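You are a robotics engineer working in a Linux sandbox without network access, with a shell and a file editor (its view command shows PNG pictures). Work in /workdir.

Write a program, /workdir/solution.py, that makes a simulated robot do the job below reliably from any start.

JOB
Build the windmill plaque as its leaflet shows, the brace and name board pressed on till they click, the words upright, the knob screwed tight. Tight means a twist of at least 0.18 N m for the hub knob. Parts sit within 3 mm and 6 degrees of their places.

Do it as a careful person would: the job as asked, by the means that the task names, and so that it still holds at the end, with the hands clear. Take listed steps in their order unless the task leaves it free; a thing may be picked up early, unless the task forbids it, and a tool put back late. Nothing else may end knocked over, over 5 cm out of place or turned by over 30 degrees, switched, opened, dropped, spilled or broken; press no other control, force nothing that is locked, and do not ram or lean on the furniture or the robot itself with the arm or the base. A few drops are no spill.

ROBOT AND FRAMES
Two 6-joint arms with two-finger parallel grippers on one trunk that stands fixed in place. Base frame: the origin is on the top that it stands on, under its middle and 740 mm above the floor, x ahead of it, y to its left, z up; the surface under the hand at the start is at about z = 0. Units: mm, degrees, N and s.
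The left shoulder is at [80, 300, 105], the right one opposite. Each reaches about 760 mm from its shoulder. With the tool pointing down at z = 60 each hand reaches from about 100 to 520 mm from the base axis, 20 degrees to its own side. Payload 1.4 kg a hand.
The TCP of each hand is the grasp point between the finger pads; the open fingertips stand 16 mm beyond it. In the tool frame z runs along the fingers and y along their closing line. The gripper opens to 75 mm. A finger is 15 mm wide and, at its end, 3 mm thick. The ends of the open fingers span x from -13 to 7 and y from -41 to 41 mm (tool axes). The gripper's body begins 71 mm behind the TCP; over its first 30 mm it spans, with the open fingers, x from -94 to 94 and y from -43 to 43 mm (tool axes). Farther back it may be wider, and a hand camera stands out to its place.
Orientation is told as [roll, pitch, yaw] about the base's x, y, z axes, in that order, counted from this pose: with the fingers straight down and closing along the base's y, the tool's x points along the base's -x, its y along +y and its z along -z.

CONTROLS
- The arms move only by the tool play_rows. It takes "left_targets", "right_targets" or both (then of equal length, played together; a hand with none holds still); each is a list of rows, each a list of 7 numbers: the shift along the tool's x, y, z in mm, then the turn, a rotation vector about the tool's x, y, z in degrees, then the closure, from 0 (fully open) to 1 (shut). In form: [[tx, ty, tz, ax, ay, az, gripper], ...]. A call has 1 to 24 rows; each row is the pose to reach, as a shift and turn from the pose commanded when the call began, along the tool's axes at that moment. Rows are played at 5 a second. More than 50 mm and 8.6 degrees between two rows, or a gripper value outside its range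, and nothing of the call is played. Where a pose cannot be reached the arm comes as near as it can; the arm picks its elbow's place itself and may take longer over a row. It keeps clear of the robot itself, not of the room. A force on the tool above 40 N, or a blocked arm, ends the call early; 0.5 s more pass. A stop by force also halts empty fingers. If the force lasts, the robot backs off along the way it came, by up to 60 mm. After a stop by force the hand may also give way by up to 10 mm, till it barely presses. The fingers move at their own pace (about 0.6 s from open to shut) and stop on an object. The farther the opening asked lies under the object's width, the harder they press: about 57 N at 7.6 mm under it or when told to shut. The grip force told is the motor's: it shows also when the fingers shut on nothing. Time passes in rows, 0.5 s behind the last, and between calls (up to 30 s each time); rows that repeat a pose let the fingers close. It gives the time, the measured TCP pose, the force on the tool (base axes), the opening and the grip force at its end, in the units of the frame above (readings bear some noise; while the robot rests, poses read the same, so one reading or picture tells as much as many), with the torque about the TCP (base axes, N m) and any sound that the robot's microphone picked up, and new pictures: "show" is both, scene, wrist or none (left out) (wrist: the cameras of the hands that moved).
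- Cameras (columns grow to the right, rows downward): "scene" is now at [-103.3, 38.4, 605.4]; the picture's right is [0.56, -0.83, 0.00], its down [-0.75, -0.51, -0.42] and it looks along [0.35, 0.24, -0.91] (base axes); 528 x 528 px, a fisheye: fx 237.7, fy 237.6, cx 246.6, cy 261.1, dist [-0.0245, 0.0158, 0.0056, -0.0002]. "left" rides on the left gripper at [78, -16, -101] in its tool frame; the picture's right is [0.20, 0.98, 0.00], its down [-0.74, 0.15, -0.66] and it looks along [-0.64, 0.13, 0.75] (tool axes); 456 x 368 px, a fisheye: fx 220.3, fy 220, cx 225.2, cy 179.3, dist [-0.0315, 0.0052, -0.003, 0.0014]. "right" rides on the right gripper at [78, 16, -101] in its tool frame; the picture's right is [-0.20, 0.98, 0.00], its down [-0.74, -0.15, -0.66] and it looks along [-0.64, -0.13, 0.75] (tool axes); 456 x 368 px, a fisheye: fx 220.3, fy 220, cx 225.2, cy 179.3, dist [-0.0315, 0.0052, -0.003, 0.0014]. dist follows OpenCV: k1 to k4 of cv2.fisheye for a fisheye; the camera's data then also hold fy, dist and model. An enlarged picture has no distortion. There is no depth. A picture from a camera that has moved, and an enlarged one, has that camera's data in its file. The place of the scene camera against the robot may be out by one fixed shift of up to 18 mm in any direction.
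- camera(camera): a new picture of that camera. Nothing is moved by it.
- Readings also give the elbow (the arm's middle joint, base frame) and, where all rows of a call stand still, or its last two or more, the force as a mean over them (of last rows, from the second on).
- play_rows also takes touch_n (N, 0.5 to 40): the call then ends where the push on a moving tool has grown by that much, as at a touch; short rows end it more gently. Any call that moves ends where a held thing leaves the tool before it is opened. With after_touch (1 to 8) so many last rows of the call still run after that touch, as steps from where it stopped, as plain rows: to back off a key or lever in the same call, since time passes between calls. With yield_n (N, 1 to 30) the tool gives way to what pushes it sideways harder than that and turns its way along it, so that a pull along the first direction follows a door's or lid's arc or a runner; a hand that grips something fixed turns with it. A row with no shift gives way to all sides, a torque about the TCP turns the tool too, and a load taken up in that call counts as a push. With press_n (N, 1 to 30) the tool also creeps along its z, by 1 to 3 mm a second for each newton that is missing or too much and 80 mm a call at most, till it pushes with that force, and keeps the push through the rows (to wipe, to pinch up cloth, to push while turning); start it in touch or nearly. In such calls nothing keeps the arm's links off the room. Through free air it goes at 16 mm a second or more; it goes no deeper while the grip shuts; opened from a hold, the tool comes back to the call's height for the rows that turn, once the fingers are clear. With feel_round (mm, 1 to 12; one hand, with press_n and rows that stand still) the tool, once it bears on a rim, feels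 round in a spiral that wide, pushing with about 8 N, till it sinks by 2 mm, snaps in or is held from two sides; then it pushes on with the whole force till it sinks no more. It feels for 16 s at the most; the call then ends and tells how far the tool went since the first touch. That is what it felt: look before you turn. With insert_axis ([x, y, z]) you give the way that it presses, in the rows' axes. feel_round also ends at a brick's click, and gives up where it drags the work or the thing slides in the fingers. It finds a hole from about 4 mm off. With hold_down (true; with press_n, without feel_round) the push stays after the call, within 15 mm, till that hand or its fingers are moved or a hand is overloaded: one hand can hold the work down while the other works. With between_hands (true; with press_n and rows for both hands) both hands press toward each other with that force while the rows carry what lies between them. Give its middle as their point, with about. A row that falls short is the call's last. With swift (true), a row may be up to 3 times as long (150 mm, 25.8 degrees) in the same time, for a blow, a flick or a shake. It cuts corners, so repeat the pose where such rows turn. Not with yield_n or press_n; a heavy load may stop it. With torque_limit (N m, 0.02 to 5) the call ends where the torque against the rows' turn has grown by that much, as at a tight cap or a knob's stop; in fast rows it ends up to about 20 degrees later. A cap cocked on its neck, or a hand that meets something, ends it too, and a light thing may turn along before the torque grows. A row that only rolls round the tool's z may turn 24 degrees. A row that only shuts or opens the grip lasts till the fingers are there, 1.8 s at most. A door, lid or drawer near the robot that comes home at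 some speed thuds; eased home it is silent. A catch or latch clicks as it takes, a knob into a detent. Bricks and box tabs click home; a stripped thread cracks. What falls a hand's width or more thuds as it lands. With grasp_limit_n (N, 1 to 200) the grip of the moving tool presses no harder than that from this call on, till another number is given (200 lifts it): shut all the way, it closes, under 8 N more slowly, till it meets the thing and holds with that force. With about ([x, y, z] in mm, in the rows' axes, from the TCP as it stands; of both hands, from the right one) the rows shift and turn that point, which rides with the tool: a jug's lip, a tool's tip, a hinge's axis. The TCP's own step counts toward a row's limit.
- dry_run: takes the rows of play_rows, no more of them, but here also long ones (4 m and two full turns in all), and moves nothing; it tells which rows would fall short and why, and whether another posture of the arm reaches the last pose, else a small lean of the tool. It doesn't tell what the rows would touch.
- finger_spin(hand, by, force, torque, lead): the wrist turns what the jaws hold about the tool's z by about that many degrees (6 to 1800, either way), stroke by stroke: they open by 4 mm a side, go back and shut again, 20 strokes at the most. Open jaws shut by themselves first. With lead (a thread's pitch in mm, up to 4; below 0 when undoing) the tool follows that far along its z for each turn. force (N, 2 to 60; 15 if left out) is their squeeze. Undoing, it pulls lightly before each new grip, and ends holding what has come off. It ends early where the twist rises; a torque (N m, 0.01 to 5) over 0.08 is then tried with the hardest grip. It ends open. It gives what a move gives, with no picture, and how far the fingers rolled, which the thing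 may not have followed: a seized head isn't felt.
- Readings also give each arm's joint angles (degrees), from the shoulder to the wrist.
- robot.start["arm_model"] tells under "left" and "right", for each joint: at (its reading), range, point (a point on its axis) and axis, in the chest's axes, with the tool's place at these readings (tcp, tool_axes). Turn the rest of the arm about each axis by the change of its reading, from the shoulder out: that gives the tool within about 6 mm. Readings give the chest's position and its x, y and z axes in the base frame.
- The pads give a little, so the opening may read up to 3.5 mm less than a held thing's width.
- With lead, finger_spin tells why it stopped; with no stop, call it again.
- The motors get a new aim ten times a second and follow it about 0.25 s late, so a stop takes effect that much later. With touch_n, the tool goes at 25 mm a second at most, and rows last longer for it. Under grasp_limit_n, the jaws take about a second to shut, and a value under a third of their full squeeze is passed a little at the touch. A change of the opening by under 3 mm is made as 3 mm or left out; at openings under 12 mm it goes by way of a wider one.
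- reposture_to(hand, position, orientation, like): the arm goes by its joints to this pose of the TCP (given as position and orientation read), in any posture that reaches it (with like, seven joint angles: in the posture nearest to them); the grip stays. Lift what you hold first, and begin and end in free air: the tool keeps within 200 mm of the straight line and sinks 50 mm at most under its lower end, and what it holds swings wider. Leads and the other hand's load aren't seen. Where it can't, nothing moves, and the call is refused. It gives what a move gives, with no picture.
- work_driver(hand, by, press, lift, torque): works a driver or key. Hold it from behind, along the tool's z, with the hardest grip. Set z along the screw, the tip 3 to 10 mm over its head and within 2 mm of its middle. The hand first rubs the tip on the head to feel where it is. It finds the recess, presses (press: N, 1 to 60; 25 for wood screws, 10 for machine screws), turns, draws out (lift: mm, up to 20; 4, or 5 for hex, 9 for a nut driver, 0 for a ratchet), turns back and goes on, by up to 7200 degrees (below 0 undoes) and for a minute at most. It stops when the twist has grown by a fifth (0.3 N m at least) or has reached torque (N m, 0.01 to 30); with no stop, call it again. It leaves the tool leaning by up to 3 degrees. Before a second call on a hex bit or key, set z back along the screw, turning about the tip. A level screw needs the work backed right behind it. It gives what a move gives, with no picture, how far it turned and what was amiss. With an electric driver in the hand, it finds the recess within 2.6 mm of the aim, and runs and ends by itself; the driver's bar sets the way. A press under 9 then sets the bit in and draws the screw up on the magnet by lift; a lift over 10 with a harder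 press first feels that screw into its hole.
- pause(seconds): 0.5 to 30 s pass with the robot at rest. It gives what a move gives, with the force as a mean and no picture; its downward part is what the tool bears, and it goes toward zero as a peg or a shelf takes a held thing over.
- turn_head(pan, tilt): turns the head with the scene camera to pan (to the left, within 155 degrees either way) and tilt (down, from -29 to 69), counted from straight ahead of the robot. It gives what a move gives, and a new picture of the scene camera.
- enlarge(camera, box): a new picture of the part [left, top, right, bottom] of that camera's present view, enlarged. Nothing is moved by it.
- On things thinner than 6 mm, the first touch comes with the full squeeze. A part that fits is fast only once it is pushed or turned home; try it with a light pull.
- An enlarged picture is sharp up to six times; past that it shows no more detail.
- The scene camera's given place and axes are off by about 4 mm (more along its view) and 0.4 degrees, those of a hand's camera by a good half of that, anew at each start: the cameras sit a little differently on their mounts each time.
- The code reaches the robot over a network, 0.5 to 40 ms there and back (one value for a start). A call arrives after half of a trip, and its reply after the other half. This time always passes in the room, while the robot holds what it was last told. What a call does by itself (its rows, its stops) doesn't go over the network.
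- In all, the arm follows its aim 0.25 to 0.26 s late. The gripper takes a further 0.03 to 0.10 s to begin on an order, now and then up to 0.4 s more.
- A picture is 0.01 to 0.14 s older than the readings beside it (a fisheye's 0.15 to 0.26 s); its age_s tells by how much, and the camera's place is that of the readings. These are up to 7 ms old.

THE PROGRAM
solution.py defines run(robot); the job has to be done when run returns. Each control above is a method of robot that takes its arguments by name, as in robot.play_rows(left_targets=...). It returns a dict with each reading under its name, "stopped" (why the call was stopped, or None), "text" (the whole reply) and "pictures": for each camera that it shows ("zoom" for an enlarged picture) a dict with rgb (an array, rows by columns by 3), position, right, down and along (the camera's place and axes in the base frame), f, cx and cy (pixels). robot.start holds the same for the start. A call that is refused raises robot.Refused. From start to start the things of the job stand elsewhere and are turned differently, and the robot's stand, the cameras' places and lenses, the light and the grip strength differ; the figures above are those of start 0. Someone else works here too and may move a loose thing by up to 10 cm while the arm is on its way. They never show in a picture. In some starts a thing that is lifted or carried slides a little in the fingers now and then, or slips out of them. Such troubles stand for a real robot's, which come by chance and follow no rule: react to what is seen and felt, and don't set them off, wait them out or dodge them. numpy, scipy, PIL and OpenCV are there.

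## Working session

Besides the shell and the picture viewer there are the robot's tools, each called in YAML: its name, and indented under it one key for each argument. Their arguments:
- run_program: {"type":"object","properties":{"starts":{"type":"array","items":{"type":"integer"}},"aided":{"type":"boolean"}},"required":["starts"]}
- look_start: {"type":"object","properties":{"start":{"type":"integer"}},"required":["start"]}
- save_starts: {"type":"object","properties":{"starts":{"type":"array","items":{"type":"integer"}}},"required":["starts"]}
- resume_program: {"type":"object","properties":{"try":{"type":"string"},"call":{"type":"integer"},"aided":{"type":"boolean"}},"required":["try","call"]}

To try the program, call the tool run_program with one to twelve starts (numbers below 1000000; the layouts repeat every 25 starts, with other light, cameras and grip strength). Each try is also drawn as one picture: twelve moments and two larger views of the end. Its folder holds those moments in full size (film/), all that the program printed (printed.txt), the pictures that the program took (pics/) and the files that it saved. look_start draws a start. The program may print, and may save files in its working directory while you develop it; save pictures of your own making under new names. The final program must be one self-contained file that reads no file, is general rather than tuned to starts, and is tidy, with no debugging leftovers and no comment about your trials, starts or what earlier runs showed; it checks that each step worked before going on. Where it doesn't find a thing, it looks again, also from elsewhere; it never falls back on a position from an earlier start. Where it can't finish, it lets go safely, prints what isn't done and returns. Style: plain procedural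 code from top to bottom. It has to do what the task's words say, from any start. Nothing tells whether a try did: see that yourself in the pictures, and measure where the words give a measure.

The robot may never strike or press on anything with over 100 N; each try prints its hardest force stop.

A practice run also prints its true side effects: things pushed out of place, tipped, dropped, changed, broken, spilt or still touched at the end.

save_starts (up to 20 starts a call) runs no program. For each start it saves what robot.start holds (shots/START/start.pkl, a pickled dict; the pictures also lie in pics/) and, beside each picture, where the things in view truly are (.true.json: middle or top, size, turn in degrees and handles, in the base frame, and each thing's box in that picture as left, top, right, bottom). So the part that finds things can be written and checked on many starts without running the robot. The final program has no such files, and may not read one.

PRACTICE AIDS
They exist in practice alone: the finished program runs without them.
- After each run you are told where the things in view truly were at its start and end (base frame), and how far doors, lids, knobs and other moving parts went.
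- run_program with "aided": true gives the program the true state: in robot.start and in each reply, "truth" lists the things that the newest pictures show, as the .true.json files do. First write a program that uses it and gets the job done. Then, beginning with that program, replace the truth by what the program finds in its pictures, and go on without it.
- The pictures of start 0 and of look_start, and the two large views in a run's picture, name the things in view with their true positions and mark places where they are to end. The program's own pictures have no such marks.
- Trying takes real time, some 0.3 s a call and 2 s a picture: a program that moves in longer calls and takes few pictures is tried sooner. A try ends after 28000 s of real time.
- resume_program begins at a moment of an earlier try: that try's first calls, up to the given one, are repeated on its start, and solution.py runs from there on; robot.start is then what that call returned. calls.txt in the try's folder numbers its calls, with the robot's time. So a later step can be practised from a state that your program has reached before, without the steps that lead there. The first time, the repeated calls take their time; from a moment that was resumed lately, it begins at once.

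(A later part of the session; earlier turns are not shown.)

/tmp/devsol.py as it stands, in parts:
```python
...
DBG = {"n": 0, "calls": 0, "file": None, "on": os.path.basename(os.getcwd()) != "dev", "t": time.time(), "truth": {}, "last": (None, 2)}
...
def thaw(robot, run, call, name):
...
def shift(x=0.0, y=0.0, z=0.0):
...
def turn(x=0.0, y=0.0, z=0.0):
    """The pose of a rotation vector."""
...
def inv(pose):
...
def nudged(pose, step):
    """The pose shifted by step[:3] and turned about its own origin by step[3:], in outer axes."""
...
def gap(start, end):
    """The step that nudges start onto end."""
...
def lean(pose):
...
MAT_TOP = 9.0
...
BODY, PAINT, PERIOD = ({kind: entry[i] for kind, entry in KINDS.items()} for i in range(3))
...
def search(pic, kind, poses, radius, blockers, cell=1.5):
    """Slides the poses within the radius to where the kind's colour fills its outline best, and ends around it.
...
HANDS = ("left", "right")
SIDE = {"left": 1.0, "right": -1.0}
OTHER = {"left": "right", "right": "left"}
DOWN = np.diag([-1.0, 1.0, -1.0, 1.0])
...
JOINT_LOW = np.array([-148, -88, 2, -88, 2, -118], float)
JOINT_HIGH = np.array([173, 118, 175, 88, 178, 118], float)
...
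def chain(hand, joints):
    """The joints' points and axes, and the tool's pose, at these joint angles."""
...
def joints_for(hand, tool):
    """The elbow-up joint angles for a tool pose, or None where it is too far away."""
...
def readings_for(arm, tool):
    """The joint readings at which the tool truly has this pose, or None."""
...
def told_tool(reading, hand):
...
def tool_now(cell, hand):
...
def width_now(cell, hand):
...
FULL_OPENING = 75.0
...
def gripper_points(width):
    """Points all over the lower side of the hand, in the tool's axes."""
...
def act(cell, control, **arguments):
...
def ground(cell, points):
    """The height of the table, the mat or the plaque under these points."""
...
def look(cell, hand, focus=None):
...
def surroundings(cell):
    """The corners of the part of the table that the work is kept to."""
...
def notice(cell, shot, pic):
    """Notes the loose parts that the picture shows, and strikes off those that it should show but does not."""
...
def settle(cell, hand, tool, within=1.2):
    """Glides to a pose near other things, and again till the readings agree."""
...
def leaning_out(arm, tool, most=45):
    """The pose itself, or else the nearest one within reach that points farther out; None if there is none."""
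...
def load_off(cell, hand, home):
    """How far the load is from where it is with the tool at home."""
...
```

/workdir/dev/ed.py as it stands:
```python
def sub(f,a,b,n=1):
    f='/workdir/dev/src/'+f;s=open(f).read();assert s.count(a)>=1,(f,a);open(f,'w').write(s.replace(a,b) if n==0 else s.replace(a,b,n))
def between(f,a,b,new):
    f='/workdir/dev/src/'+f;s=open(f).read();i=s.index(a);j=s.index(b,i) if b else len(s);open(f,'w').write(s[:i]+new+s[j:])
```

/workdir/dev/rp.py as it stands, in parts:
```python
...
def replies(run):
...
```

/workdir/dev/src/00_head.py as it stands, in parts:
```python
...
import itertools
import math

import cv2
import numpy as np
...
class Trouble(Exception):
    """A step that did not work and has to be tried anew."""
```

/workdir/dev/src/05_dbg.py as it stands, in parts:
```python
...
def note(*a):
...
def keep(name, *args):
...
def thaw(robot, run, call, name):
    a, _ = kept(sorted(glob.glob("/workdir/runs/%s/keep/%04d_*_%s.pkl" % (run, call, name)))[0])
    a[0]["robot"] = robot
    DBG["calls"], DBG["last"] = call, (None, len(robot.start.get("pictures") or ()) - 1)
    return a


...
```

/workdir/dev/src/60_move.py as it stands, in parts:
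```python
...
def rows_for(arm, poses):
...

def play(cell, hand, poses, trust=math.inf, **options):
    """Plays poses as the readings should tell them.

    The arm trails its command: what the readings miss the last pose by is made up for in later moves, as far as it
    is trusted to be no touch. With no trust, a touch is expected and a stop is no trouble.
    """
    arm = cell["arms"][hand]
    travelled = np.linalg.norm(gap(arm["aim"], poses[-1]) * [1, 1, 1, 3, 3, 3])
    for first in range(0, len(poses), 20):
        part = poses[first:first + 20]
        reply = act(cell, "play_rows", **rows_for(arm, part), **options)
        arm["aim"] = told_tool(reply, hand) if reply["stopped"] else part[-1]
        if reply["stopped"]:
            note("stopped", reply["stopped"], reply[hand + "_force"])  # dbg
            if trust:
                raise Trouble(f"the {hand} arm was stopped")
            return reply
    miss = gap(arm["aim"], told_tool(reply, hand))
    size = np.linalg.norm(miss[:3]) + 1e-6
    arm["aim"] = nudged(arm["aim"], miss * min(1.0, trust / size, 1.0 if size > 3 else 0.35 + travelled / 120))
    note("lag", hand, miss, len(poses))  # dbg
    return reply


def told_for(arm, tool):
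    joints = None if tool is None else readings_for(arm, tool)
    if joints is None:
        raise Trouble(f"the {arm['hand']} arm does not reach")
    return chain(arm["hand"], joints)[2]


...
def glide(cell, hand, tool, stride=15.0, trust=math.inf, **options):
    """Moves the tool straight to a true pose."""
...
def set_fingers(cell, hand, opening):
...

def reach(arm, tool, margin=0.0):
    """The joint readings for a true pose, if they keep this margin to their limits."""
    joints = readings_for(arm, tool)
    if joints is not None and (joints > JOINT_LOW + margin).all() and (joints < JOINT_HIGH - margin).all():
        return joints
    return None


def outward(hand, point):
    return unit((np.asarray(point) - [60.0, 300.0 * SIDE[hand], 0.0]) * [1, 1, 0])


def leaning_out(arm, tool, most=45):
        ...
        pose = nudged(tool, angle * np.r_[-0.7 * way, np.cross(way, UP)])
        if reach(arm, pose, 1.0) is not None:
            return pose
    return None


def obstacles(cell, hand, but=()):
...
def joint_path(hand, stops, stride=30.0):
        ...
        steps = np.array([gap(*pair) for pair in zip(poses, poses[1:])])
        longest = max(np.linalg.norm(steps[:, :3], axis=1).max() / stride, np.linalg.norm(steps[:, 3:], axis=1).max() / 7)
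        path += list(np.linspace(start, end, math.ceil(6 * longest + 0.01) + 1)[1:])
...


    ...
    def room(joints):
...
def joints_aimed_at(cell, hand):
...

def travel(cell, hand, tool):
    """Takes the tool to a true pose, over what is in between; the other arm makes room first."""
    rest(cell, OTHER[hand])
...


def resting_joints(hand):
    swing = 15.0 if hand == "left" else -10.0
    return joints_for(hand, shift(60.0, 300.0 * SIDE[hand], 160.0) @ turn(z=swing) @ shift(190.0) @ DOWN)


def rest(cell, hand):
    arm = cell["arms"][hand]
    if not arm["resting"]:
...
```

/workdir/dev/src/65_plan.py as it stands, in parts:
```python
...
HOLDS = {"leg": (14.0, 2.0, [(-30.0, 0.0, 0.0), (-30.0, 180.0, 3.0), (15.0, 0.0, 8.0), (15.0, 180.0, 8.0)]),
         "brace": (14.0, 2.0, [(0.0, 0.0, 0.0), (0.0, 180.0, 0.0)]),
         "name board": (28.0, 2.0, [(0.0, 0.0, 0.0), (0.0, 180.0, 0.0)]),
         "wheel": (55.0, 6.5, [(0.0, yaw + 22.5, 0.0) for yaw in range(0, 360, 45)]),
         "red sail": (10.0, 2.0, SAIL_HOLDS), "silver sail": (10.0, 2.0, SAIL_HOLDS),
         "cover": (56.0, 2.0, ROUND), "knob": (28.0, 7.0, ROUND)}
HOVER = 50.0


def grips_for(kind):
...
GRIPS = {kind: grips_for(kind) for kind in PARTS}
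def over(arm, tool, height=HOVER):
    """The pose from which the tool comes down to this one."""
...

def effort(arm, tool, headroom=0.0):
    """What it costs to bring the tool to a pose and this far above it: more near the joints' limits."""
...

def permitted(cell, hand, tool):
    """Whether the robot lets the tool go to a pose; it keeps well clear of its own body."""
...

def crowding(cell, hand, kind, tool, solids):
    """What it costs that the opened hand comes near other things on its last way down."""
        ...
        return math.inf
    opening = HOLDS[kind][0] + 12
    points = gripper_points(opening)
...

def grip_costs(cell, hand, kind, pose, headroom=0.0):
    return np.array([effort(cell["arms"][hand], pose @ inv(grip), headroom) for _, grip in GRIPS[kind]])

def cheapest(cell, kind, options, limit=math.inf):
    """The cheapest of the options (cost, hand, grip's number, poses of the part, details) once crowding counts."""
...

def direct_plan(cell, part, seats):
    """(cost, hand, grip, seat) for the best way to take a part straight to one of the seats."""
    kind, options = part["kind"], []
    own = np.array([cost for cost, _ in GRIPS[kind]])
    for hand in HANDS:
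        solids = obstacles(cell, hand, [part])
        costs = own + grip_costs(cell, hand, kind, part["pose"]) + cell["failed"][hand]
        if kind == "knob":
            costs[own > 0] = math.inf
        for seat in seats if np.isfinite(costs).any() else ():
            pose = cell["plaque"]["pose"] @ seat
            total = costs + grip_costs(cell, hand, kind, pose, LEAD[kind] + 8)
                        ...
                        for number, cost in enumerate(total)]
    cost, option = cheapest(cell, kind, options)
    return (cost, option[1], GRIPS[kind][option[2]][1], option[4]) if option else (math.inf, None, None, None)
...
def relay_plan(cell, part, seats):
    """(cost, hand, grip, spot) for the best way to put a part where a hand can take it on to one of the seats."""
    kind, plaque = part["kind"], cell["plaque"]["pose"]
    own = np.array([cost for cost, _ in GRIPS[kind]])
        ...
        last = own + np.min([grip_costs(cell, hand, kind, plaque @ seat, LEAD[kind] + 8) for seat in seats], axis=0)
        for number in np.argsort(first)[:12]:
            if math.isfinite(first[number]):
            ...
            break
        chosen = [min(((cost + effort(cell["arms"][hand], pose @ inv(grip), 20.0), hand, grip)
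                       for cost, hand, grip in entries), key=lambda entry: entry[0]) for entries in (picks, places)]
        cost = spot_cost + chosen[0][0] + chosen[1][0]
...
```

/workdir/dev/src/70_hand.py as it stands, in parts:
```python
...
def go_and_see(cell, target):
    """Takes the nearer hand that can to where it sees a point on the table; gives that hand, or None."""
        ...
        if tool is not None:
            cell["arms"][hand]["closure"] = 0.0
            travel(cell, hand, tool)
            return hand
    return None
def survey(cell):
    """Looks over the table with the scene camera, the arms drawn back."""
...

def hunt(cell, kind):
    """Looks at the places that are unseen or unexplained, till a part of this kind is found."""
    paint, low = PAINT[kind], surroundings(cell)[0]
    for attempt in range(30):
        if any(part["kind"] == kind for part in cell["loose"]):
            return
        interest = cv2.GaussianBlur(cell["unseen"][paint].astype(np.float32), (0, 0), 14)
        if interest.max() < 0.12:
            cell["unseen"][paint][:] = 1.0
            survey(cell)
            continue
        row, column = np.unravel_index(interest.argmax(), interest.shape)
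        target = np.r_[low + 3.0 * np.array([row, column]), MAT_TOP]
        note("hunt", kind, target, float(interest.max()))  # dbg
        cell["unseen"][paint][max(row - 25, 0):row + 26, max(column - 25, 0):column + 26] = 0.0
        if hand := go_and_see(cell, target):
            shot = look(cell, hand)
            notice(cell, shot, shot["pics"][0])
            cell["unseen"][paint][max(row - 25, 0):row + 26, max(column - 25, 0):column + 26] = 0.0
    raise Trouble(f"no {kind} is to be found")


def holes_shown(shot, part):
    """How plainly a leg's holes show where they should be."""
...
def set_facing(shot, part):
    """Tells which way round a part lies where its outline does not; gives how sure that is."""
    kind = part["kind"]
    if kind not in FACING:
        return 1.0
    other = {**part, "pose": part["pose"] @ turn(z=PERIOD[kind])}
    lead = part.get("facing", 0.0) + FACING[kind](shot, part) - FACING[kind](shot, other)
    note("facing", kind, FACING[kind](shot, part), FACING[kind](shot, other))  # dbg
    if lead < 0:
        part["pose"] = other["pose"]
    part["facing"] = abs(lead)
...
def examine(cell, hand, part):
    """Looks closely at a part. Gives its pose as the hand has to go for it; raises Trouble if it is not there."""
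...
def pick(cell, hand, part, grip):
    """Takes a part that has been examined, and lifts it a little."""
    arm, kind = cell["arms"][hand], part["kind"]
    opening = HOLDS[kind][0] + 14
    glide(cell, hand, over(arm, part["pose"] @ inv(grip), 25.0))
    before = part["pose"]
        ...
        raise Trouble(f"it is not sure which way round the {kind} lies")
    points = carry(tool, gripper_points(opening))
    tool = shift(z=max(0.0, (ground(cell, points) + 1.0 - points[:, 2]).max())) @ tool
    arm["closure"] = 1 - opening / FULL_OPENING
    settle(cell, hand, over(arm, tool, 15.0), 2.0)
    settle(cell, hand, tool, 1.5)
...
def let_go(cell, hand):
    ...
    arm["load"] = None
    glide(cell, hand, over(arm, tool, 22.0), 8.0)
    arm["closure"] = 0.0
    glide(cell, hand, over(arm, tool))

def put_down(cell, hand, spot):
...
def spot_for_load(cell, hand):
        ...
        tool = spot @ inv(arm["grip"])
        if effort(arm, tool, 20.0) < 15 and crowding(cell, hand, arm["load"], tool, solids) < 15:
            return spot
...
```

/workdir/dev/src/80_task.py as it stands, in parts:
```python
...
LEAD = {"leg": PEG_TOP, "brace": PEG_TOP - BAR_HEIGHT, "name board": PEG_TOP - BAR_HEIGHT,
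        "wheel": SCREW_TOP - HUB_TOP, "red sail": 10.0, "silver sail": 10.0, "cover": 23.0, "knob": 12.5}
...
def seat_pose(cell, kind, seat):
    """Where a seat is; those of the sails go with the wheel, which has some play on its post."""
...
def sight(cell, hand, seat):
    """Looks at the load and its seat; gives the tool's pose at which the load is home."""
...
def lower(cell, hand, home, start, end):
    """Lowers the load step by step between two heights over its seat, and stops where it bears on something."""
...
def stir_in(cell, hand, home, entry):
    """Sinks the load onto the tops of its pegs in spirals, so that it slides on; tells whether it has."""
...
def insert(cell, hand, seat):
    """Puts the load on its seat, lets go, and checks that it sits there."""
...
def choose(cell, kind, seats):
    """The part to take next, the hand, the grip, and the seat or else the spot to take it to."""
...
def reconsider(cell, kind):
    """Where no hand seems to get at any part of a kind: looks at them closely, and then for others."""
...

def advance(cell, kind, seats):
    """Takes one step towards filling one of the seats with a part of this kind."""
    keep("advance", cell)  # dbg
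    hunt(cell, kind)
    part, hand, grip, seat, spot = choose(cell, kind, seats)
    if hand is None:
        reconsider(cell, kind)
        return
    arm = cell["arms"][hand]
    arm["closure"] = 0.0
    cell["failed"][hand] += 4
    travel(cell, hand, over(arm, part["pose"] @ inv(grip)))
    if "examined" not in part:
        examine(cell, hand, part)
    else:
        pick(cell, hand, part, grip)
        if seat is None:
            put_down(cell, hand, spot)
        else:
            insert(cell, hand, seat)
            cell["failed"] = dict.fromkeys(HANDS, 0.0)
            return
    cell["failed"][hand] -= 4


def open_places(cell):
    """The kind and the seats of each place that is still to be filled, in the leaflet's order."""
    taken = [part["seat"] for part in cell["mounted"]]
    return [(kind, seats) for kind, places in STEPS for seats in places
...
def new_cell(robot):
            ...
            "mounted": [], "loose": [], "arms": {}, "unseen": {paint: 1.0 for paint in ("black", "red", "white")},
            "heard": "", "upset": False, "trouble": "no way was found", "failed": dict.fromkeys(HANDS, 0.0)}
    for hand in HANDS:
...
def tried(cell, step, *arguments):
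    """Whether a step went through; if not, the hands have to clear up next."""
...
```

View /workdir/runs/022_start5/film/02_57s.png

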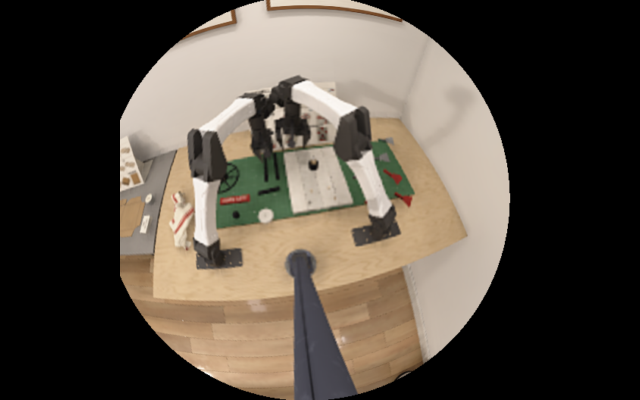

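```bash
cd /workdir/dev; . ./rc; cp -r src old/src_2100 2>/dev/null; python3 - <<'E'
from ed import *
sub('00_head.py','import math\n','import math\nimport re\n')
between('60_move.py','def play(cell','def told_for','''def short_rows(reply, hand):
    """The numbers of the rows that fell short, or that would."""
    listed = re.search(hand + r" hand (?:out of reach|would fall short).*?row ([\\d, ]+)", reply["text"])
    return [int(number) for number in re.findall(r"\\d+", listed[1])] if listed else []


def play(cell, hand, poses, trust=math.inf, **options):
    """Plays poses as the readings should tell them.

    The arm trails its command: what the readings miss the last pose by is made up for in later moves, as far as it
    is trusted to be no touch. With no trust, a touch is expected and a stop is no trouble.
    """
    arm, goal = cell["arms"][hand], poses[-1]
    travelled = np.linalg.norm(gap(arm["aim"], goal) * [1, 1, 1, 3, 3, 3])
    while poses:
        reply = act(cell, "play_rows", **rows_for(arm, poses[:20]), **options)
        short = short_rows(reply, hand)
        arm["aim"] = told_tool(reply, hand) if reply["stopped"] or short else poses[:20][-1]
        if reply["stopped"]:
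            note("stopped", reply["stopped"], reply[hand + "_force"])  # dbg
            if trust:
                raise Trouble(f"the {hand} arm was stopped")
            return reply
        if short: note("short", hand, short, len(poses), re.search("out of reach.*", reply["text"])[0][50:150])  # dbg
        poses = poses[short[0] if short else 20:]
    miss = gap(arm["aim"], told_tool(reply, hand))
    size = np.linalg.norm(miss[:3]) + 1e-6
    arm["aim"] = nudged(arm["aim"], miss * min(1.0, trust / size, 1.0 if size > 3 else 0.35 + travelled / 120))
    note("lag", hand, miss, len(poses))  # dbg
    if short and trust and math.dist(arm["aim"][:3, 3], goal[:3, 3]) > 25:
        raise Trouble(f"the {hand} arm does not reach")
    return reply


''')
between('60_move.py','def reach(arm','def outward','''def slack(arm, joints):
    """How far each joint is from its limits, as read and in truth; a stretched arm's wrist has the least room."""
    error = arm["error"][:6].copy()
    error[3] = max(0.0, error[1:4].sum()) * np.interp(joints[2], [35, 70], [2.0, 1.0])
    return np.minimum(JOINT_HIGH - joints - np.maximum(error, 0), joints - JOINT_LOW + np.minimum(error, 0))


def reach(arm, tool, margin=0.0):
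    """The joint readings for a true pose, if they keep this margin to their limits."""
    joints = readings_for(arm, tool)
    return joints if joints is not None and slack(arm, joints).min() > margin else None


''')
sub('60_move.py','if reach(arm, pose, 1.0) is not None:','if reach(arm, pose, 2.0) is not None:')
sub('60_move.py','np.linalg.norm(steps[:, 3:], axis=1).max() / 7)','np.linalg.norm(steps[:, 3:], axis=1).max() / 6)')
between('60_move.py','def resting_joints','def rest(','''def resting_joints(hand):
    swing = 15.0 if hand == "left" else -10.0
    tool = shift(60.0, 300.0 * SIDE[hand], 160.0) @ turn(z=swing) @ shift(195.0) @ turn(y=-4) @ DOWN
    return joints_for(hand, tool)


''')
between('65_plan.py','def effort(','def crowding','''def effort(arm, tools):
    """What it costs to bring the tool to these poses: more near the joints' limits and with the arm stretched."""
    joints = []
    for tool in tools:
        joints.append(reach(arm, tool, 2.5))
        if joints[-1] is None:
            return math.inf
    margins = np.min([slack(arm, each) for each in joints], axis=0)
    stretch = max(0.0, 50 - min(each[2] for each in joints))
    return (np.maximum(12 - margins, 0) ** 2).sum() / 8 + (stretch / 8) ** 2 + abs(joints[0][5]) / 60


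def permitted(cell, hand, tool):
    """Whether the robot lets the tool go to a pose; it keeps its fingers, as they stand, well clear of its body."""
    if tool[0, 3] > 270:
        return True
    arm, other = cell["arms"][hand], cell["arms"][OTHER[hand]]
    told = told_for(arm, tool)
    key = hand, round(width_now(cell, hand) / 5), *np.rint(gap(DOWN, told) / 3)
    if key not in cell["permits"]:
        between = np.linspace(joints_aimed_at(cell, hand), readings_for(arm, tool), 5)[1:-1]
        poses = [chain(hand, joints)[2] for joints in between] + [shift(-4, y, -2) @ told for y in (3, -3)]
        aside = [chain(OTHER[hand], resting_joints(OTHER[hand]))[2]] * len(poses)
        reply = act(cell, "dry_run", **rows_for(arm, poses), **rows_for(other, aside))
        note("dry", hand, tool[:3, 3], reply["text"][:150])  # dbg
        cell["permits"][key] = max(short_rows(reply, hand), default=0) <= len(between)
    return cell["permits"][key]


''')
between('65_plan.py','def grip_costs','def cheapest','''def picking_costs(cell, hand, part):
    """What each grip on a lying part costs; one that has failed before costs more."""
    costs = []
    for cost, grip in GRIPS[part["kind"]]:
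        tool = part["pose"] @ inv(grip)
        cost += sum(2 + 15 * (np.linalg.norm(gap(failed, tool)) < 11) for failed in cell["failed"][hand])
        costs.append(cost + effort(cell["arms"][hand], [tool]))
    return np.array(costs)


def mounting_costs(cell, hand, kind, seat, wanted):
    """What each of the wanted grips costs at a seat; the knob needs room to be turned."""
    pose = cell["plaque"]["pose"] @ seat
    poses = [pose, shift(z=LEAD[kind] + 8) @ pose]
    if kind == "knob":
        poses += [shift(z=LEAD[kind]) @ pose @ turn(z=angle) for angle in (-45, 45)]
    return np.array([effort(cell["arms"][hand], (pose @ inv(grip) for pose in poses)) if want else math.inf
                     for want, (_, grip) in zip(wanted, GRIPS[kind])])


''')
between('65_plan.py','def direct_plan','    cost, option = cheapest','''def direct_plan(cell, part, seats):
    """(cost, hand, grip, seat) for the best way to take a part straight to one of the seats."""
    kind, options = part["kind"], []
    for hand in HANDS:
        solids = obstacles(cell, hand, [part])
        costs = picking_costs(cell, hand, part)
        for seat in seats:
            stays = [(part["pose"], solids), (cell["plaque"]["pose"] @ seat, solids)]
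            total = costs + mounting_costs(cell, hand, kind, seat, np.isfinite(costs))
            options += [(cost, hand, number, stays, seat) for number, cost in enumerate(total)]
''')
between('65_plan.py','    kind, plaque = part["kind"], cell["plaque"]["pose"]','        for number in np.argsort(first)','''    kind = part["kind"]
    own = np.array([cost for cost, _ in GRIPS[kind]])
    picks, places = [], []
    for hand in HANDS:
        solids = obstacles(cell, hand, [part])
        first = picking_costs(cell, hand, part)
        last = own + np.min([mounting_costs(cell, hand, kind, seat, own < 30) for seat in seats], axis=0)
''')
sub('65_plan.py','''        chosen = [min(((cost + effort(cell["arms"][hand], pose @ inv(grip), 20.0), hand, grip)
''','''        chosen = [min(((cost + lifting_effort(cell["arms"][hand], pose @ inv(grip)), hand, grip)
''')
sub('65_plan.py','def permitted(','''def lifting_effort(arm, tool):
    return effort(arm, [tool, shift(z=20) @ tool])


def permitted(''')
sub('70_hand.py','effort(arm, tool, 20.0) < 15','lifting_effort(arm, tool) < 15')
sub('70_hand.py','''            cell["arms"][hand]["closure"] = 0.0
            travel(cell, hand, tool)
            return hand''','''            travel(cell, hand, tool)
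            return hand''')
sub('70_hand.py','''    cell["arms"][hand]["closure"] = 0.0
    travel(cell, hand, tool)
    shot = wrist_shot''','''    cell["arms"][hand]["closure"] = 0.0
    travel(cell, hand, tool)
    shot = wrist_shot''')
between('70_hand.py','def hunt(','def holes_shown','''def hunt(cell, kind):
    """Looks at the places that are unseen or unexplained, till a part of this kind is found."""
    paint, low = PAINT[kind], surroundings(cell)[0]
    points = low + 3.0 * np.moveaxis(np.indices(cell["unseen"][paint].shape), 0, 2)
    weights = np.where(ground(cell, np.dstack([points, 0 * points[..., 0]])) > 0, 1.0, 0.3)
    for _ in range(40):
        if any(part["kind"] == kind for part in cell["loose"]):
            return
        interest = cv2.GaussianBlur(cell["unseen"][paint] * weights, (0, 0), 14)
        if interest.max() < 0.04:
            break
        target = points[np.unravel_index(interest.argmax(), interest.shape)]
        note("hunt", kind, target, float(interest.max()))  # dbg
        weights[np.linalg.norm(points - target, axis=2) < 85] = 0.0
        if hand := go_and_see(cell, np.r_[target, MAT_TOP]):
            shot = look(cell, hand)
            notice(cell, shot, shot["pics"][0])
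    cell["unseen"][paint][:] = 1.0
    survey(cell)
    raise Trouble(f"no {kind} is to be found")


''')
sub('70_hand.py','''    opening = HOLDS[kind][0] + 14
    glide(cell, hand, over(arm, part["pose"] @ inv(grip), 25.0))''','''    glide(cell, hand, over(arm, part["pose"] @ inv(grip), 25.0))''')
sub('70_hand.py','gripper_points(opening))\n    tool = shift','gripper_points(width_now(cell, hand)))\n    tool = shift')
sub('70_hand.py','''    arm["closure"] = 1 - opening / FULL_OPENING
''','')
sub('70_hand.py','''    glide(cell, hand, over(arm, tool, 22.0), 8.0)
    arm["closure"] = 0.0
    glide(cell, hand, over(arm, tool))''','''    glide(cell, hand, over(arm, tool, 22.0), 8.0)
    glide(cell, hand, over(arm, tool))''')
between('80_task.py','def advance','def open_places','''def advance(cell, kind, seats):
    """Takes one step towards filling one of the seats with a part of this kind."""
    keep("advance", cell)  # dbg
    for hand in HANDS:
        if abs(width_now(cell, hand) - HOLDS[kind][0] - 14) > 2:
            set_fingers(cell, hand, HOLDS[kind][0] + 14)
    hunt(cell, kind)
    part, hand, grip, seat, spot = choose(cell, kind, seats)
    if hand is None:
        reconsider(cell, kind)
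        return
    tool = part["pose"] @ inv(grip)
    cell["failed"][hand].append(tool)
    travel(cell, hand, over(cell["arms"][hand], tool))
    if "examined" not in part:
        examine(cell, hand, part)
    else:
        pick(cell, hand, part, grip)
        if seat is None:
            put_down(cell, hand, spot)
        else:
            insert(cell, hand, seat)
            cell["failed"] = {hand: [] for hand in HANDS}
            return
    cell["failed"][hand].pop()


''')
sub('80_task.py','"trouble": "no way was found", "failed": dict.fromkeys(HANDS, 0.0)}','"trouble": "no way was found", "permits": {},\n            "failed": {hand: [] for hand in HANDS}}')
sub('05_dbg.py','''    a[0]["robot"] = robot
''','''    a[0]["robot"] = robot
    if "permits" not in a[0]: a[0].update(permits={}, failed={h: [] for h in HANDS})
''')
E
grep -n "set_fingers" src/*.py; python3 -c "
from env import *
print(resting_joints('left'),resting_joints('right'))
print(short_rows({'text':'right hand would fall short: row 1, 2, 4, 5 (row 1: joint'},'right'),short_rows({'text':'right hand out of reach, approached as far as the arm can: row 6 (row 6: j'},'right'))"
```

```text
src/60_move.py:73:def set_fingers(cell, hand, opening):
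src/70_hand.py:227:    set_fingers(cell, hand, 0.0)
src/70_hand.py:241:    set_fingers(cell, hand, HOLDS[arm["load"]][0] + 11)
src/70_hand.py:280:        set_fingers(cell, hand, max(width_now(cell, hand) + 10, FULL_OPENING * (1 - arm["closure"])))
src/80_task.py:205:            set_fingers(cell, hand, HOLDS[kind][0] + 14)
[-15.   -10.3  105.39  80.91  90.     0.  ] [-10.   -10.3  105.39  80.91  90.     0.  ]
[1, 2, 4, 5] [6]
```

```bash
cd /workdir/dev; . ./rc; python3 - <<'E'
from ed import *
sub('65_plan.py','HOVER = 50.0\n','HOVER = 50.0\nGAPE = 12.0\n')
sub('65_plan.py','opening = HOLDS[kind][0] + 12','opening = HOLDS[kind][0] + GAPE')
sub('70_hand.py','HOLDS[arm["load"]][0] + 11','HOLDS[arm["load"]][0] + GAPE')
sub('80_task.py','HOLDS[kind][0] - 14','HOLDS[kind][0] - GAPE')
sub('80_task.py','HOLDS[kind][0] + 14','HOLDS[kind][0] + GAPE')
E
cat > x/k1.py <<'E'
def stroke_span(arm, pose):
    ends = []
    for way in (1, -1):
        angle = 0
        while angle < 80 and all(reach(arm, shift(z=z) @ pose @ turn(z=way * (angle + 5)) @ inv(arm["grip"]), 4.0) is not None for z in (0, LEAD["knob"] + 5)):
            angle += 5
        ends.append(way * angle)
    return ends


def tell(cell, hand, tag):
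    r = act(cell, "camera", camera=hand)
    t = {x["name"]: x for x in r.get("truth", {}).get("things", r.get("truth")) } if "truth" in r else {}
    k, p = t.get("hub knob", {}), t.get("pallet plaque", {})
    rd = cell["reading"]
    note("T", tag, {a: b for a, b in k.items() if a not in ("name", "box", "size")}, p.get("centre"), p.get("yaw"), "F", rd[hand + "_force"], rd[hand + "_wrist_torque"], rd[hand + "_width"], cell["heard"])


def insert(cell, hand, seat):
    arm, kind = cell["arms"][hand], cell["arms"][hand]["load"]
    entry = LEAD[kind]
    first, last = stroke_span(arm, seat_pose(cell, kind, seat))
    note("span", first, last, lean(arm["grip"] @ DOWN))
    seat = seat @ turn(z=first)
    travel(cell, hand, leaning_out(arm, shift(z=entry + 22) @ seat_pose(cell, kind, seat) @ inv(arm["grip"])))
    home = sight(cell, hand, seat)
    glide(cell, hand, shift(z=entry + 5) @ home, 8.0)
    home = sight(cell, hand, seat)
    settle(cell, hand, shift(z=entry + 3) @ home, 0.9)
    keep("insert", cell, hand, seat, first - last)
    tell(cell, hand, "above")
    stir_in(cell, hand, home, entry)
    tell(cell, hand, "stirred")
    lower(cell, hand, home, entry - 5, -3)
    tell(cell, hand, "lowered")
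    home = sight(cell, hand, seat)
    keep("screw", cell, hand, seat, first - last)
    DBG["stop"] = True


def run(robot):
    cell, = thaw(robot, "022_start1", 807, "advance")
    for _ in range(5):
        tried(cell, next_move)
        if DBG.get("stop"): return
E
cd ..; python3 dev/build.py dev/x/k1.py
```

```text
2230 lines
```

resume_program:
  try: "022_start1"
  call: 807
  aided: true

```text
start 1: the program ran to its end; ended at 841 s after 25 calls; force stops 0; side effects: windmill knob is still touched; picture: runs/023_start1/film.png
truly, at the start (base frame, mm): pallet plaque middle [340.0, -20.0, 52.0], turned -90.0 degrees; tower leg middle [430.0, 181.0, 15.0], turned -1.0 degrees; tower leg middle [430.0, 135.0, 15.0], turned 1.0 degrees; slotted wheel middle [477.0, 385.0, 17.0], turned 150.0 degrees; red windmill sail middle [201.0, -196.0, 19.0], turned 1.0 degrees; silver windmill sail middle [479.0, -220.0, 19.0], turned -85.0 degrees; red windmill sail middle [221.0, -350.0, 19.0], turned -87.0 degrees; silver windmill sail middle [307.0, -220.0, 19.0], turned -89.0 degrees; red windmill sail middle [307.0, -350.0, 19.0], turned -91.0 degrees; silver windmill sail middle [258.0, -444.0, 19.0], turned 179.0 degrees; red windmill sail middle [393.0, -220.0, 19.0], turned -95.0 degrees; silver windmill sail middle [409.0, -366.0, 19.0], turned 3.0 degrees; white hub cover middle [216.0, 358.0, 15.0], turned -103.0 degrees; tower brace middle [305.0, 175.0, 15.0], turned -86.0 degrees; red name board middle [290.0, 320.0, 15.0], turned -93.0 degrees; hub knob middle [167.0, 156.0, 20.0], turned -110.0 degrees
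truly, at the end (base frame, mm): pallet plaque middle [340.0, -20.0, 52.0], turned -90.0 degrees; tower leg middle [272.0, 12.0, 31.0], turned -15.0 degrees; tower leg middle [272.0, -52.0, 31.0], turned 15.0 degrees; slotted wheel middle [380.0, -20.0, 63.0], turned 90.0 degrees; red windmill sail middle [381.0, -79.0, 69.0], turned -88.0 degrees; silver windmill sail middle [338.0, 21.0, 70.0], turned 135.0 degrees; red windmill sail middle [439.0, -20.0, 69.0], turned 0.0 degrees; silver windmill sail middle [422.0, -61.0, 69.0], turned -43.0 degrees; red windmill sail middle [379.0, 39.0, 70.0], turned 92.0 degrees; silver windmill sail middle [337.0, -62.0, 69.0], turned -136.0 degrees; red windmill sail middle [320.0, -20.0, 70.0], turned 180.0 degrees; silver windmill sail middle [422.0, 21.0, 70.0], turned 44.0 degrees; white hub cover middle [379.0, -20.0, 78.0], turned -104.0 degrees; tower brace middle [262.0, -20.0, 43.0], turned -90.0 degrees; red name board middle [214.0, -20.0, 43.0], turned -90.0 degrees; hub knob middle [379.0, -19.0, 112.0], turned -103.0 degrees
CRASH
```

```bash
cd /workdir/dev; ./lg 023_start1 0 2000 | grep -v dry | tail -20; grep CRASH ../runs/023_start1/log.txt | cut -c1-1000; python3 - <<'E'
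from rp import replies
R=replies('023_start1');r=R[max(R)][2];print(type(r['truth']),str(r['truth'])[-700:])
E
```

```text
[810] plan knob [-6.5] [220.5 121.45 8.98] right direct
[816] examined knob [220.25 121.31 8.97] -0.39 0.01 137 0.78 [0.06 0. 0.16 -0.03 0.02 0.01]
[820] examined knob [220.19 121.29 8.97] -0.32 0.00 162 0.76 [0.04 -0.03 0.13 -0.02 0.01 0.01]
[821] picked knob [-0.4 0.71 -0.87 -0.24 -0.06 -0.16] 26.60
[822] span 70 -45 11.94
[825] load knob [(103, 0.77), (98, 0.88)] [-0.64 0.08 0.16 0.14 -0.78 -0.07]
[825] off seat [-0.56 -1.45 34.95 2.8 -2.28 -0.06]
[828] load knob [(101, 0.76), (97, 0.87)] [-0.65 0.07 0.14 0.16 -0.75 -0.07]
[828] off seat [-0.44 0.71 18.72 0.5 0.06 0.24]
[832] CRASH ution.py", line 2217, in run | tried(cell, next_move) | ~~~~~^^^^^^^^^^^^^^^^^ | File "solution.py", line 2147, in tried | step(cell, *arguments) | ~~~~^^^^^^^^^^^^^^^^^^ | File "solution.py", line 
[832] CRASH ution.py", line 2217, in run |     tried(cell, next_move) |     ~~~~~^^^^^^^^^^^^^^^^^ |   File "solution.py", line 2147, in tried |     step(cell, *arguments) |     ~~~~^^^^^^^^^^^^^^^^^^ |   File "solution.py", line 2141, in next_move |     advance(cell, places[0][0], [seat for kind, seats in places if kind == places[0][0] for seat in seats]) |     ~~~~~~~^^^^^^^^^^^^^^^^^^^^^^^^^^^^^^^^^^^^^^^^^^^^^^^^^^^^^^^^^^^^^^^^^^^^^^^^^^^^^^^^^^^^^^^^^^^^^^^^ |   File "solution.py", line 2100, in advance |     insert(cell, hand, seat) |     ~~~~~~^^^^^^^^^^^^^^^^^^ |   File "solution.py", line 2204, in insert |     tell(cell, hand, "above") |     ~~~~^^^^^^^^^^^^^^^^^^^^^ |   File "solution.py", line 2186, in tell |     t = {x["name"]: x for x in r.get("truth", {}).get("things", r.get("truth")) } if "truth" in r else {} |                                ^^^^^^^^^^^^^^^^^^^^^^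 | AttributeError: 'list' object has no attribute 'get' | 
<class 'list'> e': 'silver windmill sail', 'centre': [422.0, 21.0, 70.0], 'size': [90.0, 52.0, 19.0], 'yaw': 44.0, 'tilt': 0, 'foot_top_z': [60.0, 79.0]}, {'name': 'white hub cover', 'centre': [379.0, -20.0, 78.0], 'size': [56.0, 56.0, 11.0], 'yaw': -104.0, 'tilt': 0, 'foot_top_z': [72.0, 83.0]}, {'name': 'tower brace', 'centre': [262.0, -20.0, 43.0], 'size': [90.0, 14.0, 12.0], 'yaw': -90.0, 'tilt': 0, 'foot_top_z': [37.0, 49.0]}, {'name': 'red name board', 'centre': [214.0, -20.0, 43.0], 'size': [130.0, 28.0, 12.0], 'yaw': -90.0, 'tilt': 0, 'foot_top_z': [37.0, 49.0]}, {'name': 'hub knob', 'centre': [379.0, -19.0, 112.0], 'size': [28.0, 28.0, 30.0], 'yaw': -103.0, 'tilt': 1, 'foot_top_z': [97.0, 128.0]}]
```

```bash
cd /workdir/dev; ls ../runs/023_start1/keep | tail -3; cat > x/k2.py <<'E'
def tell(cell, hand, tag):
    r = act(cell, "camera", camera=hand)
    t = {x["name"]: x for x in r["truth"]}
    k, p = t.get("hub knob", {}), t.get("pallet plaque", {})
    rd = cell["reading"]
    note("T", tag, k.get("centre"), k.get("yaw"), k.get("tilt"), k.get("foot_top_z"), "P", p.get("centre"), p.get("yaw"), "F", rd[hand + "_force"], rd[hand + "_wrist_torque"], rd[hand + "_width"], cell["heard"])


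def arc(arm, pose, start, end):
    count = math.ceil(abs(end - start) / 8)
    return [told_for(arm, pose @ turn(z=a) @ inv(arm["grip"])) for a in np.linspace(start, end, count + 1)[1:]]


def run(robot):
    cell, hand, seat, span = thaw(robot, "023_start1", 831, "insert")
    arm = cell["arms"][hand]
    entry = LEAD["knob"]
    home = seat_pose(cell, "knob", seat) @ inv(arm["grip"])
    cell["heard"] = ""
    stir_in(cell, hand, home, entry)
    tell(cell, hand, "stirred")
    lower(cell, hand, home, entry - 5, 0)
    tell(cell, hand, "lowered")
    home = sight(cell, hand, seat)
    keep("screw", cell, hand, seat, span)
    for i in range(12):
        height = load_off(cell, hand, home)[2]
        pose = shift(z=height - 2) @ seat_pose(cell, "knob", seat)
        reply = play(cell, hand, arc(arm, pose, 0, -span), 0.0, torque_limit=0.3)
        tell(cell, hand, "turned")
        note("miss", gap(pose @ turn(z=-span), tool_now(cell, hand) @ arm["grip"]), reply["stopped"])
        if reply["stopped"]: note(reply["text"][:300]); break
        set_fingers(cell, hand, 38)
        tell(cell, hand, "opened")
        pose = shift(z=height) @ seat_pose(cell, "knob", seat)
        play(cell, hand, arc(arm, pose, -span, 0), 0.0)
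        settle(cell, hand, pose @ inv(arm["grip"]))
        set_fingers(cell, hand, 0)
        arm["first grip"] = arm["grip"]
        home = sight(cell, hand, seat)
        keep("screw", cell, hand, seat, span)
E
cd ..; python3 dev/build.py dev/x/k2.py
```

```text
0828_0008_place_camera.pkl
0828_0009_see_load.pkl
0831_0010_insert.pkl
2226 lines
```

resume_program:
  try: "023_start1"
  call: 831
  aided: true

```text
start 1: the program ran to its end; ended at 990 s after 120 calls; force stops 0; side effects: windmill knob is still touched; picture: runs/024_start1/film.png
truly, at the start (base frame, mm): pallet plaque middle [340.0, -20.0, 52.0], turned -90.0 degrees; tower leg middle [430.0, 181.0, 15.0], turned -1.0 degrees; tower leg middle [430.0, 135.0, 15.0], turned 1.0 degrees; slotted wheel middle [477.0, 385.0, 17.0], turned 150.0 degrees; red windmill sail middle [201.0, -196.0, 19.0], turned 1.0 degrees; silver windmill sail middle [479.0, -220.0, 19.0], turned -85.0 degrees; red windmill sail middle [221.0, -350.0, 19.0], turned -87.0 degrees; silver windmill sail middle [307.0, -220.0, 19.0], turned -89.0 degrees; red windmill sail middle [307.0, -350.0, 19.0], turned -91.0 degrees; silver windmill sail middle [258.0, -444.0, 19.0], turned 179.0 degrees; red windmill sail middle [393.0, -220.0, 19.0], turned -95.0 degrees; silver windmill sail middle [409.0, -366.0, 19.0], turned 3.0 degrees; white hub cover middle [216.0, 358.0, 15.0], turned -103.0 degrees; tower brace middle [305.0, 175.0, 15.0], turned -86.0 degrees; red name board middle [290.0, 320.0, 15.0], turned -93.0 degrees; hub knob middle [167.0, 156.0, 20.0], turned -110.0 degrees
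truly, at the end (base frame, mm): pallet plaque middle [339.0, -19.0, 52.0], turned -90.0 degrees; tower leg middle [272.0, 12.0, 31.0], turned -15.0 degrees; tower leg middle [272.0, -51.0, 31.0], turned 15.0 degrees; slotted wheel middle [379.0, -20.0, 63.0], turned 90.0 degrees; red windmill sail middle [380.0, -79.0, 69.0], turned -88.0 degrees; silver windmill sail middle [337.0, 22.0, 70.0], turned 135.0 degrees; red windmill sail middle [438.0, -20.0, 69.0], turned 0.0 degrees; silver windmill sail middle [422.0, -61.0, 69.0], turned -43.0 degrees; red windmill sail middle [378.0, 39.0, 70.0], turned 92.0 degrees; silver windmill sail middle [336.0, -62.0, 69.0], turned -136.0 degrees; red windmill sail middle [319.0, -20.0, 70.0], turned 180.0 degrees; silver windmill sail middle [422.0, 22.0, 69.0], turned 44.0 degrees; white hub cover middle [379.0, -20.0, 78.0], turned -104.0 degrees; tower brace middle [261.0, -19.0, 43.0], turned -90.0 degrees; red name board middle [213.0, -19.0, 43.0], turned -90.0 degrees; hub knob middle [379.0, -19.0, 100.0], turned -30.0 degrees
```

```bash
cd /workdir/dev; ./lg 024_start1 0 2000 | tail -80
```

```text
[834] stirred [0.77 -0.6 6.26] [2.5, 2.8, 2.7]
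[835] T stirred [380.0, -20.0, 104.0] -104.00 0 [89.0, 119.0] P [340.0, -20.0, 52.0] -90.00 F [2.5, 2.8, 2.7] [-0.07, 0.03, -0.02] 26.60
[836] down 3.75 [0.81 -0.3 5.76] [2.7, 2.9, 5.8]
[837] down 0.00 [0.89 -0.52 4.91] [2.9, 1.8, 10.2]
[838] T lowered [380.0, -20.0, 104.0] -104.00 0 [89.0, 119.0] P [340.0, -20.0, 52.0] -90.00 F [2.9, 1.8, 10.2] [-0.05, 0.0, 0.0] 26.60
[840] load knob [(103, 0.72), (103, 0.81)] [-0.58 0.1 0.09 0.15 -0.87 -0.05]
[840] off seat [0.42 0.19 5.74 0.17 -0.07 -0.16]
[842] T turned [380.0, -19.0, 103.0] 141.00 0 [88.0, 118.0] P [340.0, -20.0, 52.0] -90.00 F [-4.9, -5.7, 0.1] [0.15, -0.14, 0.01] 26.60
[842] miss [1.36 -1. 1.71 -0.59 -0.52 0.31] None
[844] T opened [380.0, -19.0, 103.0] 141.00 0 [88.0, 118.0] P [340.0, -20.0, 52.0] -90.00 F [0.4, -0.3, 1.5] [-0.05, 0.01, 0.02] 37.60
[849] load knob [(103, 0.79), (103, 0.82)] [-1.96 -0.14 -0.72 0.04 -0.38 -0.05]
[849] off seat [0.07 0.62 5.27 0.19 0.12 -0.49]
[851] T turned [380.0, -20.0, 103.0] 28.00 0 [88.0, 118.0] P [340.0, -20.0, 52.0] -90.00 F [4.2, 2.6, 4.2] [-0.22, -0.01, 0.06] 26.60
[851] miss [1.91 -1.63 1.77 -0.64 -0.62 0.5 ] None
[853] T opened [380.0, -19.0, 103.0] 28.00 0 [88.0, 118.0] P [340.0, -20.0, 52.0] -90.00 F [2.1, 1.0, 1.5] [-0.04, -0.03, 0.01] 37.60
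[859] load knob [(104, 0.77), (102, 0.86)] [-1.02 0. -0.18 0.13 -0.65 -0.05]
[859] off seat [0.05 0.18 5.34 0.41 0.28 -0.09]
[861] T turned [380.0, -19.0, 103.0] -88.00 0 [88.0, 118.0] P [340.0, -19.0, 52.0] -90.00 F [-4.6, -5.0, -0.9] [0.03, -0.01, 0.08] 27.00
[861] miss [1.79 -1.95 1.31 -0.74 -0.57 0.28] None
[863] T opened [380.0, -19.0, 103.0] -88.00 0 [88.0, 118.0] P [340.0, -19.0, 52.0] -90.00 F [0.0, -1.5, -1.2] [0.01, 0.02, 0.01] 37.60
[868] load knob [(101, 0.77), (101, 0.8)] [0.17 0.03 0.2 0.07 -0.79 -0.08]
[868] off seat [0.08 0.35 5.07 0.72 0.02 -0.14]
[870] T turned [380.0, -19.0, 102.0] 157.00 0 [87.0, 117.0] P [340.0, -19.0, 52.0] -90.00 F [-5.8, -5.1, 0.7] [-0.01, -0.16, 0.08] 26.60
[870] miss [1.82 -1.67 0.91 -0.67 -0.37 0.54] None
[872] T opened [380.0, -19.0, 102.0] 157.00 0 [87.0, 117.0] P [340.0, -19.0, 52.0] -90.00 F [0.8, -0.2, 0.0] [0.02, -0.01, 0.02] 37.60
[877] load knob [(101, 0.73), (101, 0.79)] [0.65 0.02 0.36 0.38 -0.85 -0.05]
[877] off seat [0.16 -0. 5. 0.71 -0.2 -0.02]
[879] T turned [380.0, -19.0, 102.0] 43.00 0 [87.0, 117.0] P [340.0, -19.0, 52.0] -90.00 F [-3.9, -2.8, 0.2] [-0.19, -0.06, 0.05] 26.60
[879] miss [2.12 -1.95 1.03 -0.44 -0.73 0.81] None
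[881] T opened [380.0, -19.0, 102.0] 43.00 0 [87.0, 117.0] P [340.0, -19.0, 52.0] -90.00 F [-2.4, -2.0, -1.6] [0.02, -0.03, 0.03] 37.60
[886] load knob [(102, 0.68), (103, 0.76)] [0.06 -0.09 0.17 0.3 -0.38 -0.01]
[886] off seat [0.12 -0.17 4.75 0.42 -0.25 -0.16]
[888] T turned [380.0, -19.0, 102.0] -70.00 0 [87.0, 117.0] P [340.0, -19.0, 52.0] -90.00 F [-3.2, -2.9, -0.5] [-0.17, 0.03, 0.04] 26.60
[888] miss [1.83 -1.76 1.33 -0.72 -0.46 0.85] None
[890] T opened [380.0, -19.0, 102.0] -70.00 0 [87.0, 117.0] P [340.0, -19.0, 52.0] -90.00 F [-2.0, -1.6, -1.1] [-0.07, -0.05, 0.05] 37.60
[895] load knob [(99, 0.73), (101, 0.76)] [0.12 -0.18 0.03 0.16 -0.03 0.02]
[895] off seat [0.22 0.11 4.11 0.12 -0.12 -0.05]
[897] T turned [380.0, -19.0, 101.0] 176.00 0 [86.0, 116.0] P [340.0, -19.0, 52.0] -90.00 F [-6.0, -4.5, 0.9] [-0.11, -0.23, 0.04] 26.60
[897] miss [2.46 -2.47 1.14 -0.73 -0.59 0.86] None
[899] T opened [380.0, -19.0, 101.0] 176.00 0 [86.0, 116.0] P [340.0, -19.0, 52.0] -90.00 F [2.2, 1.0, 0.5] [-0.09, -0.04, 0.02] 37.60
[905] load knob [(106, 0.68), (103, 0.75)] [0.89 0.13 0.47 0.22 0. -0.04]
[905] off seat [0.23 -0.24 4.13 0.15 -0.37 0.1 ]
[907] T turned [380.0, -19.0, 101.0] 63.00 0 [86.0, 116.0] P [340.0, -19.0, 52.0] -90.00 F [3.5, 3.6, 4.8] [-0.24, -0.04, 0.07] 27.00
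[907] miss [2.43 -2.49 1.75 -0.74 -0.52 0.75] None
[909] T opened [380.0, -19.0, 101.0] 63.00 0 [86.0, 116.0] P [340.0, -19.0, 52.0] -90.00 F [-1.4, -0.6, -1.0] [-0.05, -0.04, 0.03] 37.60
[915] load knob [(107, 0.74), (103, 0.78)] [0.1 -0.12 0.12 0.08 -0.14 0.01]
[915] off seat [0.12 -0.09 3.7 0.15 -0. -0.05]
[917] T turned [380.0, -19.0, 101.0] -50.00 0 [86.0, 116.0] P [340.0, -19.0, 52.0] -90.00 F [8.9, 6.1, 5.7] [-0.5, 0.22, 0.04] 27.00
[917] miss [2.47 -2.26 1.62 -0.69 -0.74 0.48] None
[919] T opened [380.0, -19.0, 101.0] -50.00 0 [86.0, 116.0] P [340.0, -19.0, 52.0] -90.00 F [-3.3, -2.5, -1.1] [-0.03, -0.03, 0.04] 37.60
[924] load knob [(103, 0.68), (100, 0.79)] [0.78 0. 0.54 -0.01 -0.57 -0. ]
[924] off seat [0.17 -0.27 3.61 0.41 0.18 0.07]
[926] T turned [380.0, -19.0, 100.0] -164.00 0 [85.0, 115.0] P [340.0, -19.0, 52.0] -90.00 F [-3.2, -2.9, 0.6] [-0.34, -0.08, 0.08] 26.60
[926] miss [2.73 -2.78 1.12 -0.87 -0.75 0.68] None
[928] T opened [380.0, -19.0, 100.0] -164.00 0 [85.0, 115.0] P [340.0, -19.0, 52.0] -90.00 F [-0.5, -1.0, -1.4] [-0.03, 0.0, -0.01] 37.60
[933] load knob [(104, 0.78), (105, 0.83)] [0.78 -0.05 0.42 -0.08 -0.51 -0.01]
[933] off seat [0.27 0.14 2.88 0.62 -0.18 0.17]
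[935] T turned [380.0, -19.0, 100.0] 83.00 0 [85.0, 115.0] P [340.0, -19.0, 52.0] -90.00 F [5.4, 5.9, 7.6] [-0.43, 0.07, 0.12] 26.60
[935] miss [2.43 -2.13 1.25 -0.67 -0.9 0.38] None
[937] T opened [380.0, -19.0, 100.0] 83.00 0 [85.0, 115.0] P [340.0, -19.0, 52.0] -90.00 F [2.6, 2.1, 0.7] [-0.06, -0.03, -0.01] 37.60
[942] load knob [(106, 0.75), (106, 0.82)] [0.29 -0.04 0.29 0.04 -0.39 -0.04]
[942] off seat [0.3 -0.06 2.78 0.31 -0.05 0.1 ]
[944] T turned [379.0, -19.0, 100.0] -30.00 0 [85.0, 115.0] P [339.0, -19.0, 52.0] -90.00 F [-2.2, -3.1, 0.3] [-0.03, -0.07, 0.09] 26.60
[944] miss [2.24 -1.74 1.05 -0.47 -0.56 0.73] None
[946] T opened [379.0, -19.0, 100.0] -30.00 0 [85.0, 115.0] P [339.0, -19.0, 52.0] -90.00 F [1.7, 1.8, 1.4] [-0.07, -0.01, -0.01] 37.60
[951] load knob [(104, 0.75), (101, 0.82)] [-0.72 0.01 -0.13 -0.02 -0.27 -0.03]
[951] off seat [0.26 -0.19 2.51 0.48 -0.18 0.04]
```

```bash
cd /workdir/dev; cat ../runs/024_start1/printed.txt | head; ls ../runs/024_start1; python3 - <<'E'
s=open('x/k2.py').read()
s=s[:s.index('def run')]+'''def run(robot):
    cell, hand, seat, span = thaw(robot, "024_start1", 951, "screw")
    arm = cell["arms"][hand]
    home = seat_pose(cell, "knob", seat) @ inv(arm["grip"])
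    cell["heard"] = ""
    stops = 0
    for i in range(14):
        height = load_off(cell, hand, home)[2]
        pose = shift(z=height - 2) @ seat_pose(cell, "knob", seat)
        reply = play(cell, hand, arc(arm, pose, 0, -span), 0.0, torque_limit=0.3)
        tell(cell, hand, "turned")
        miss = gap(pose @ turn(z=-span), tool_now(cell, hand) @ arm["grip"])
        note("miss", miss, reply["stopped"])
        if reply["stopped"]:
            note(reply["text"].replace("\\n", " | ")[-500:]); stops += 1
            keep("screw", cell, hand, seat, span)
        set_fingers(cell, hand, 38)
        if reply["stopped"]: tell(cell, hand, "opened")
        if stops == 2: break
        pose = shift(z=height) @ seat_pose(cell, "knob", seat)
        play(cell, hand, arc(arm, pose, miss[5] - span, 0), 0.0)
        settle(cell, hand, pose @ inv(arm["grip"]))
        set_fingers(cell, hand, 0)
        arm["first grip"] = arm["grip"]
        home = sight(cell, hand, seat)
        keep("screw", cell, hand, seat, span)
'''
open('x/k3.py','w').write(s)
E
cd ..; python3 dev/build.py dev/x/k3.py
```

```text
calls.txt
film
film.png
keep
log.txt
pics
printed.txt
replies.pkl
solution.py
2224 lines
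```

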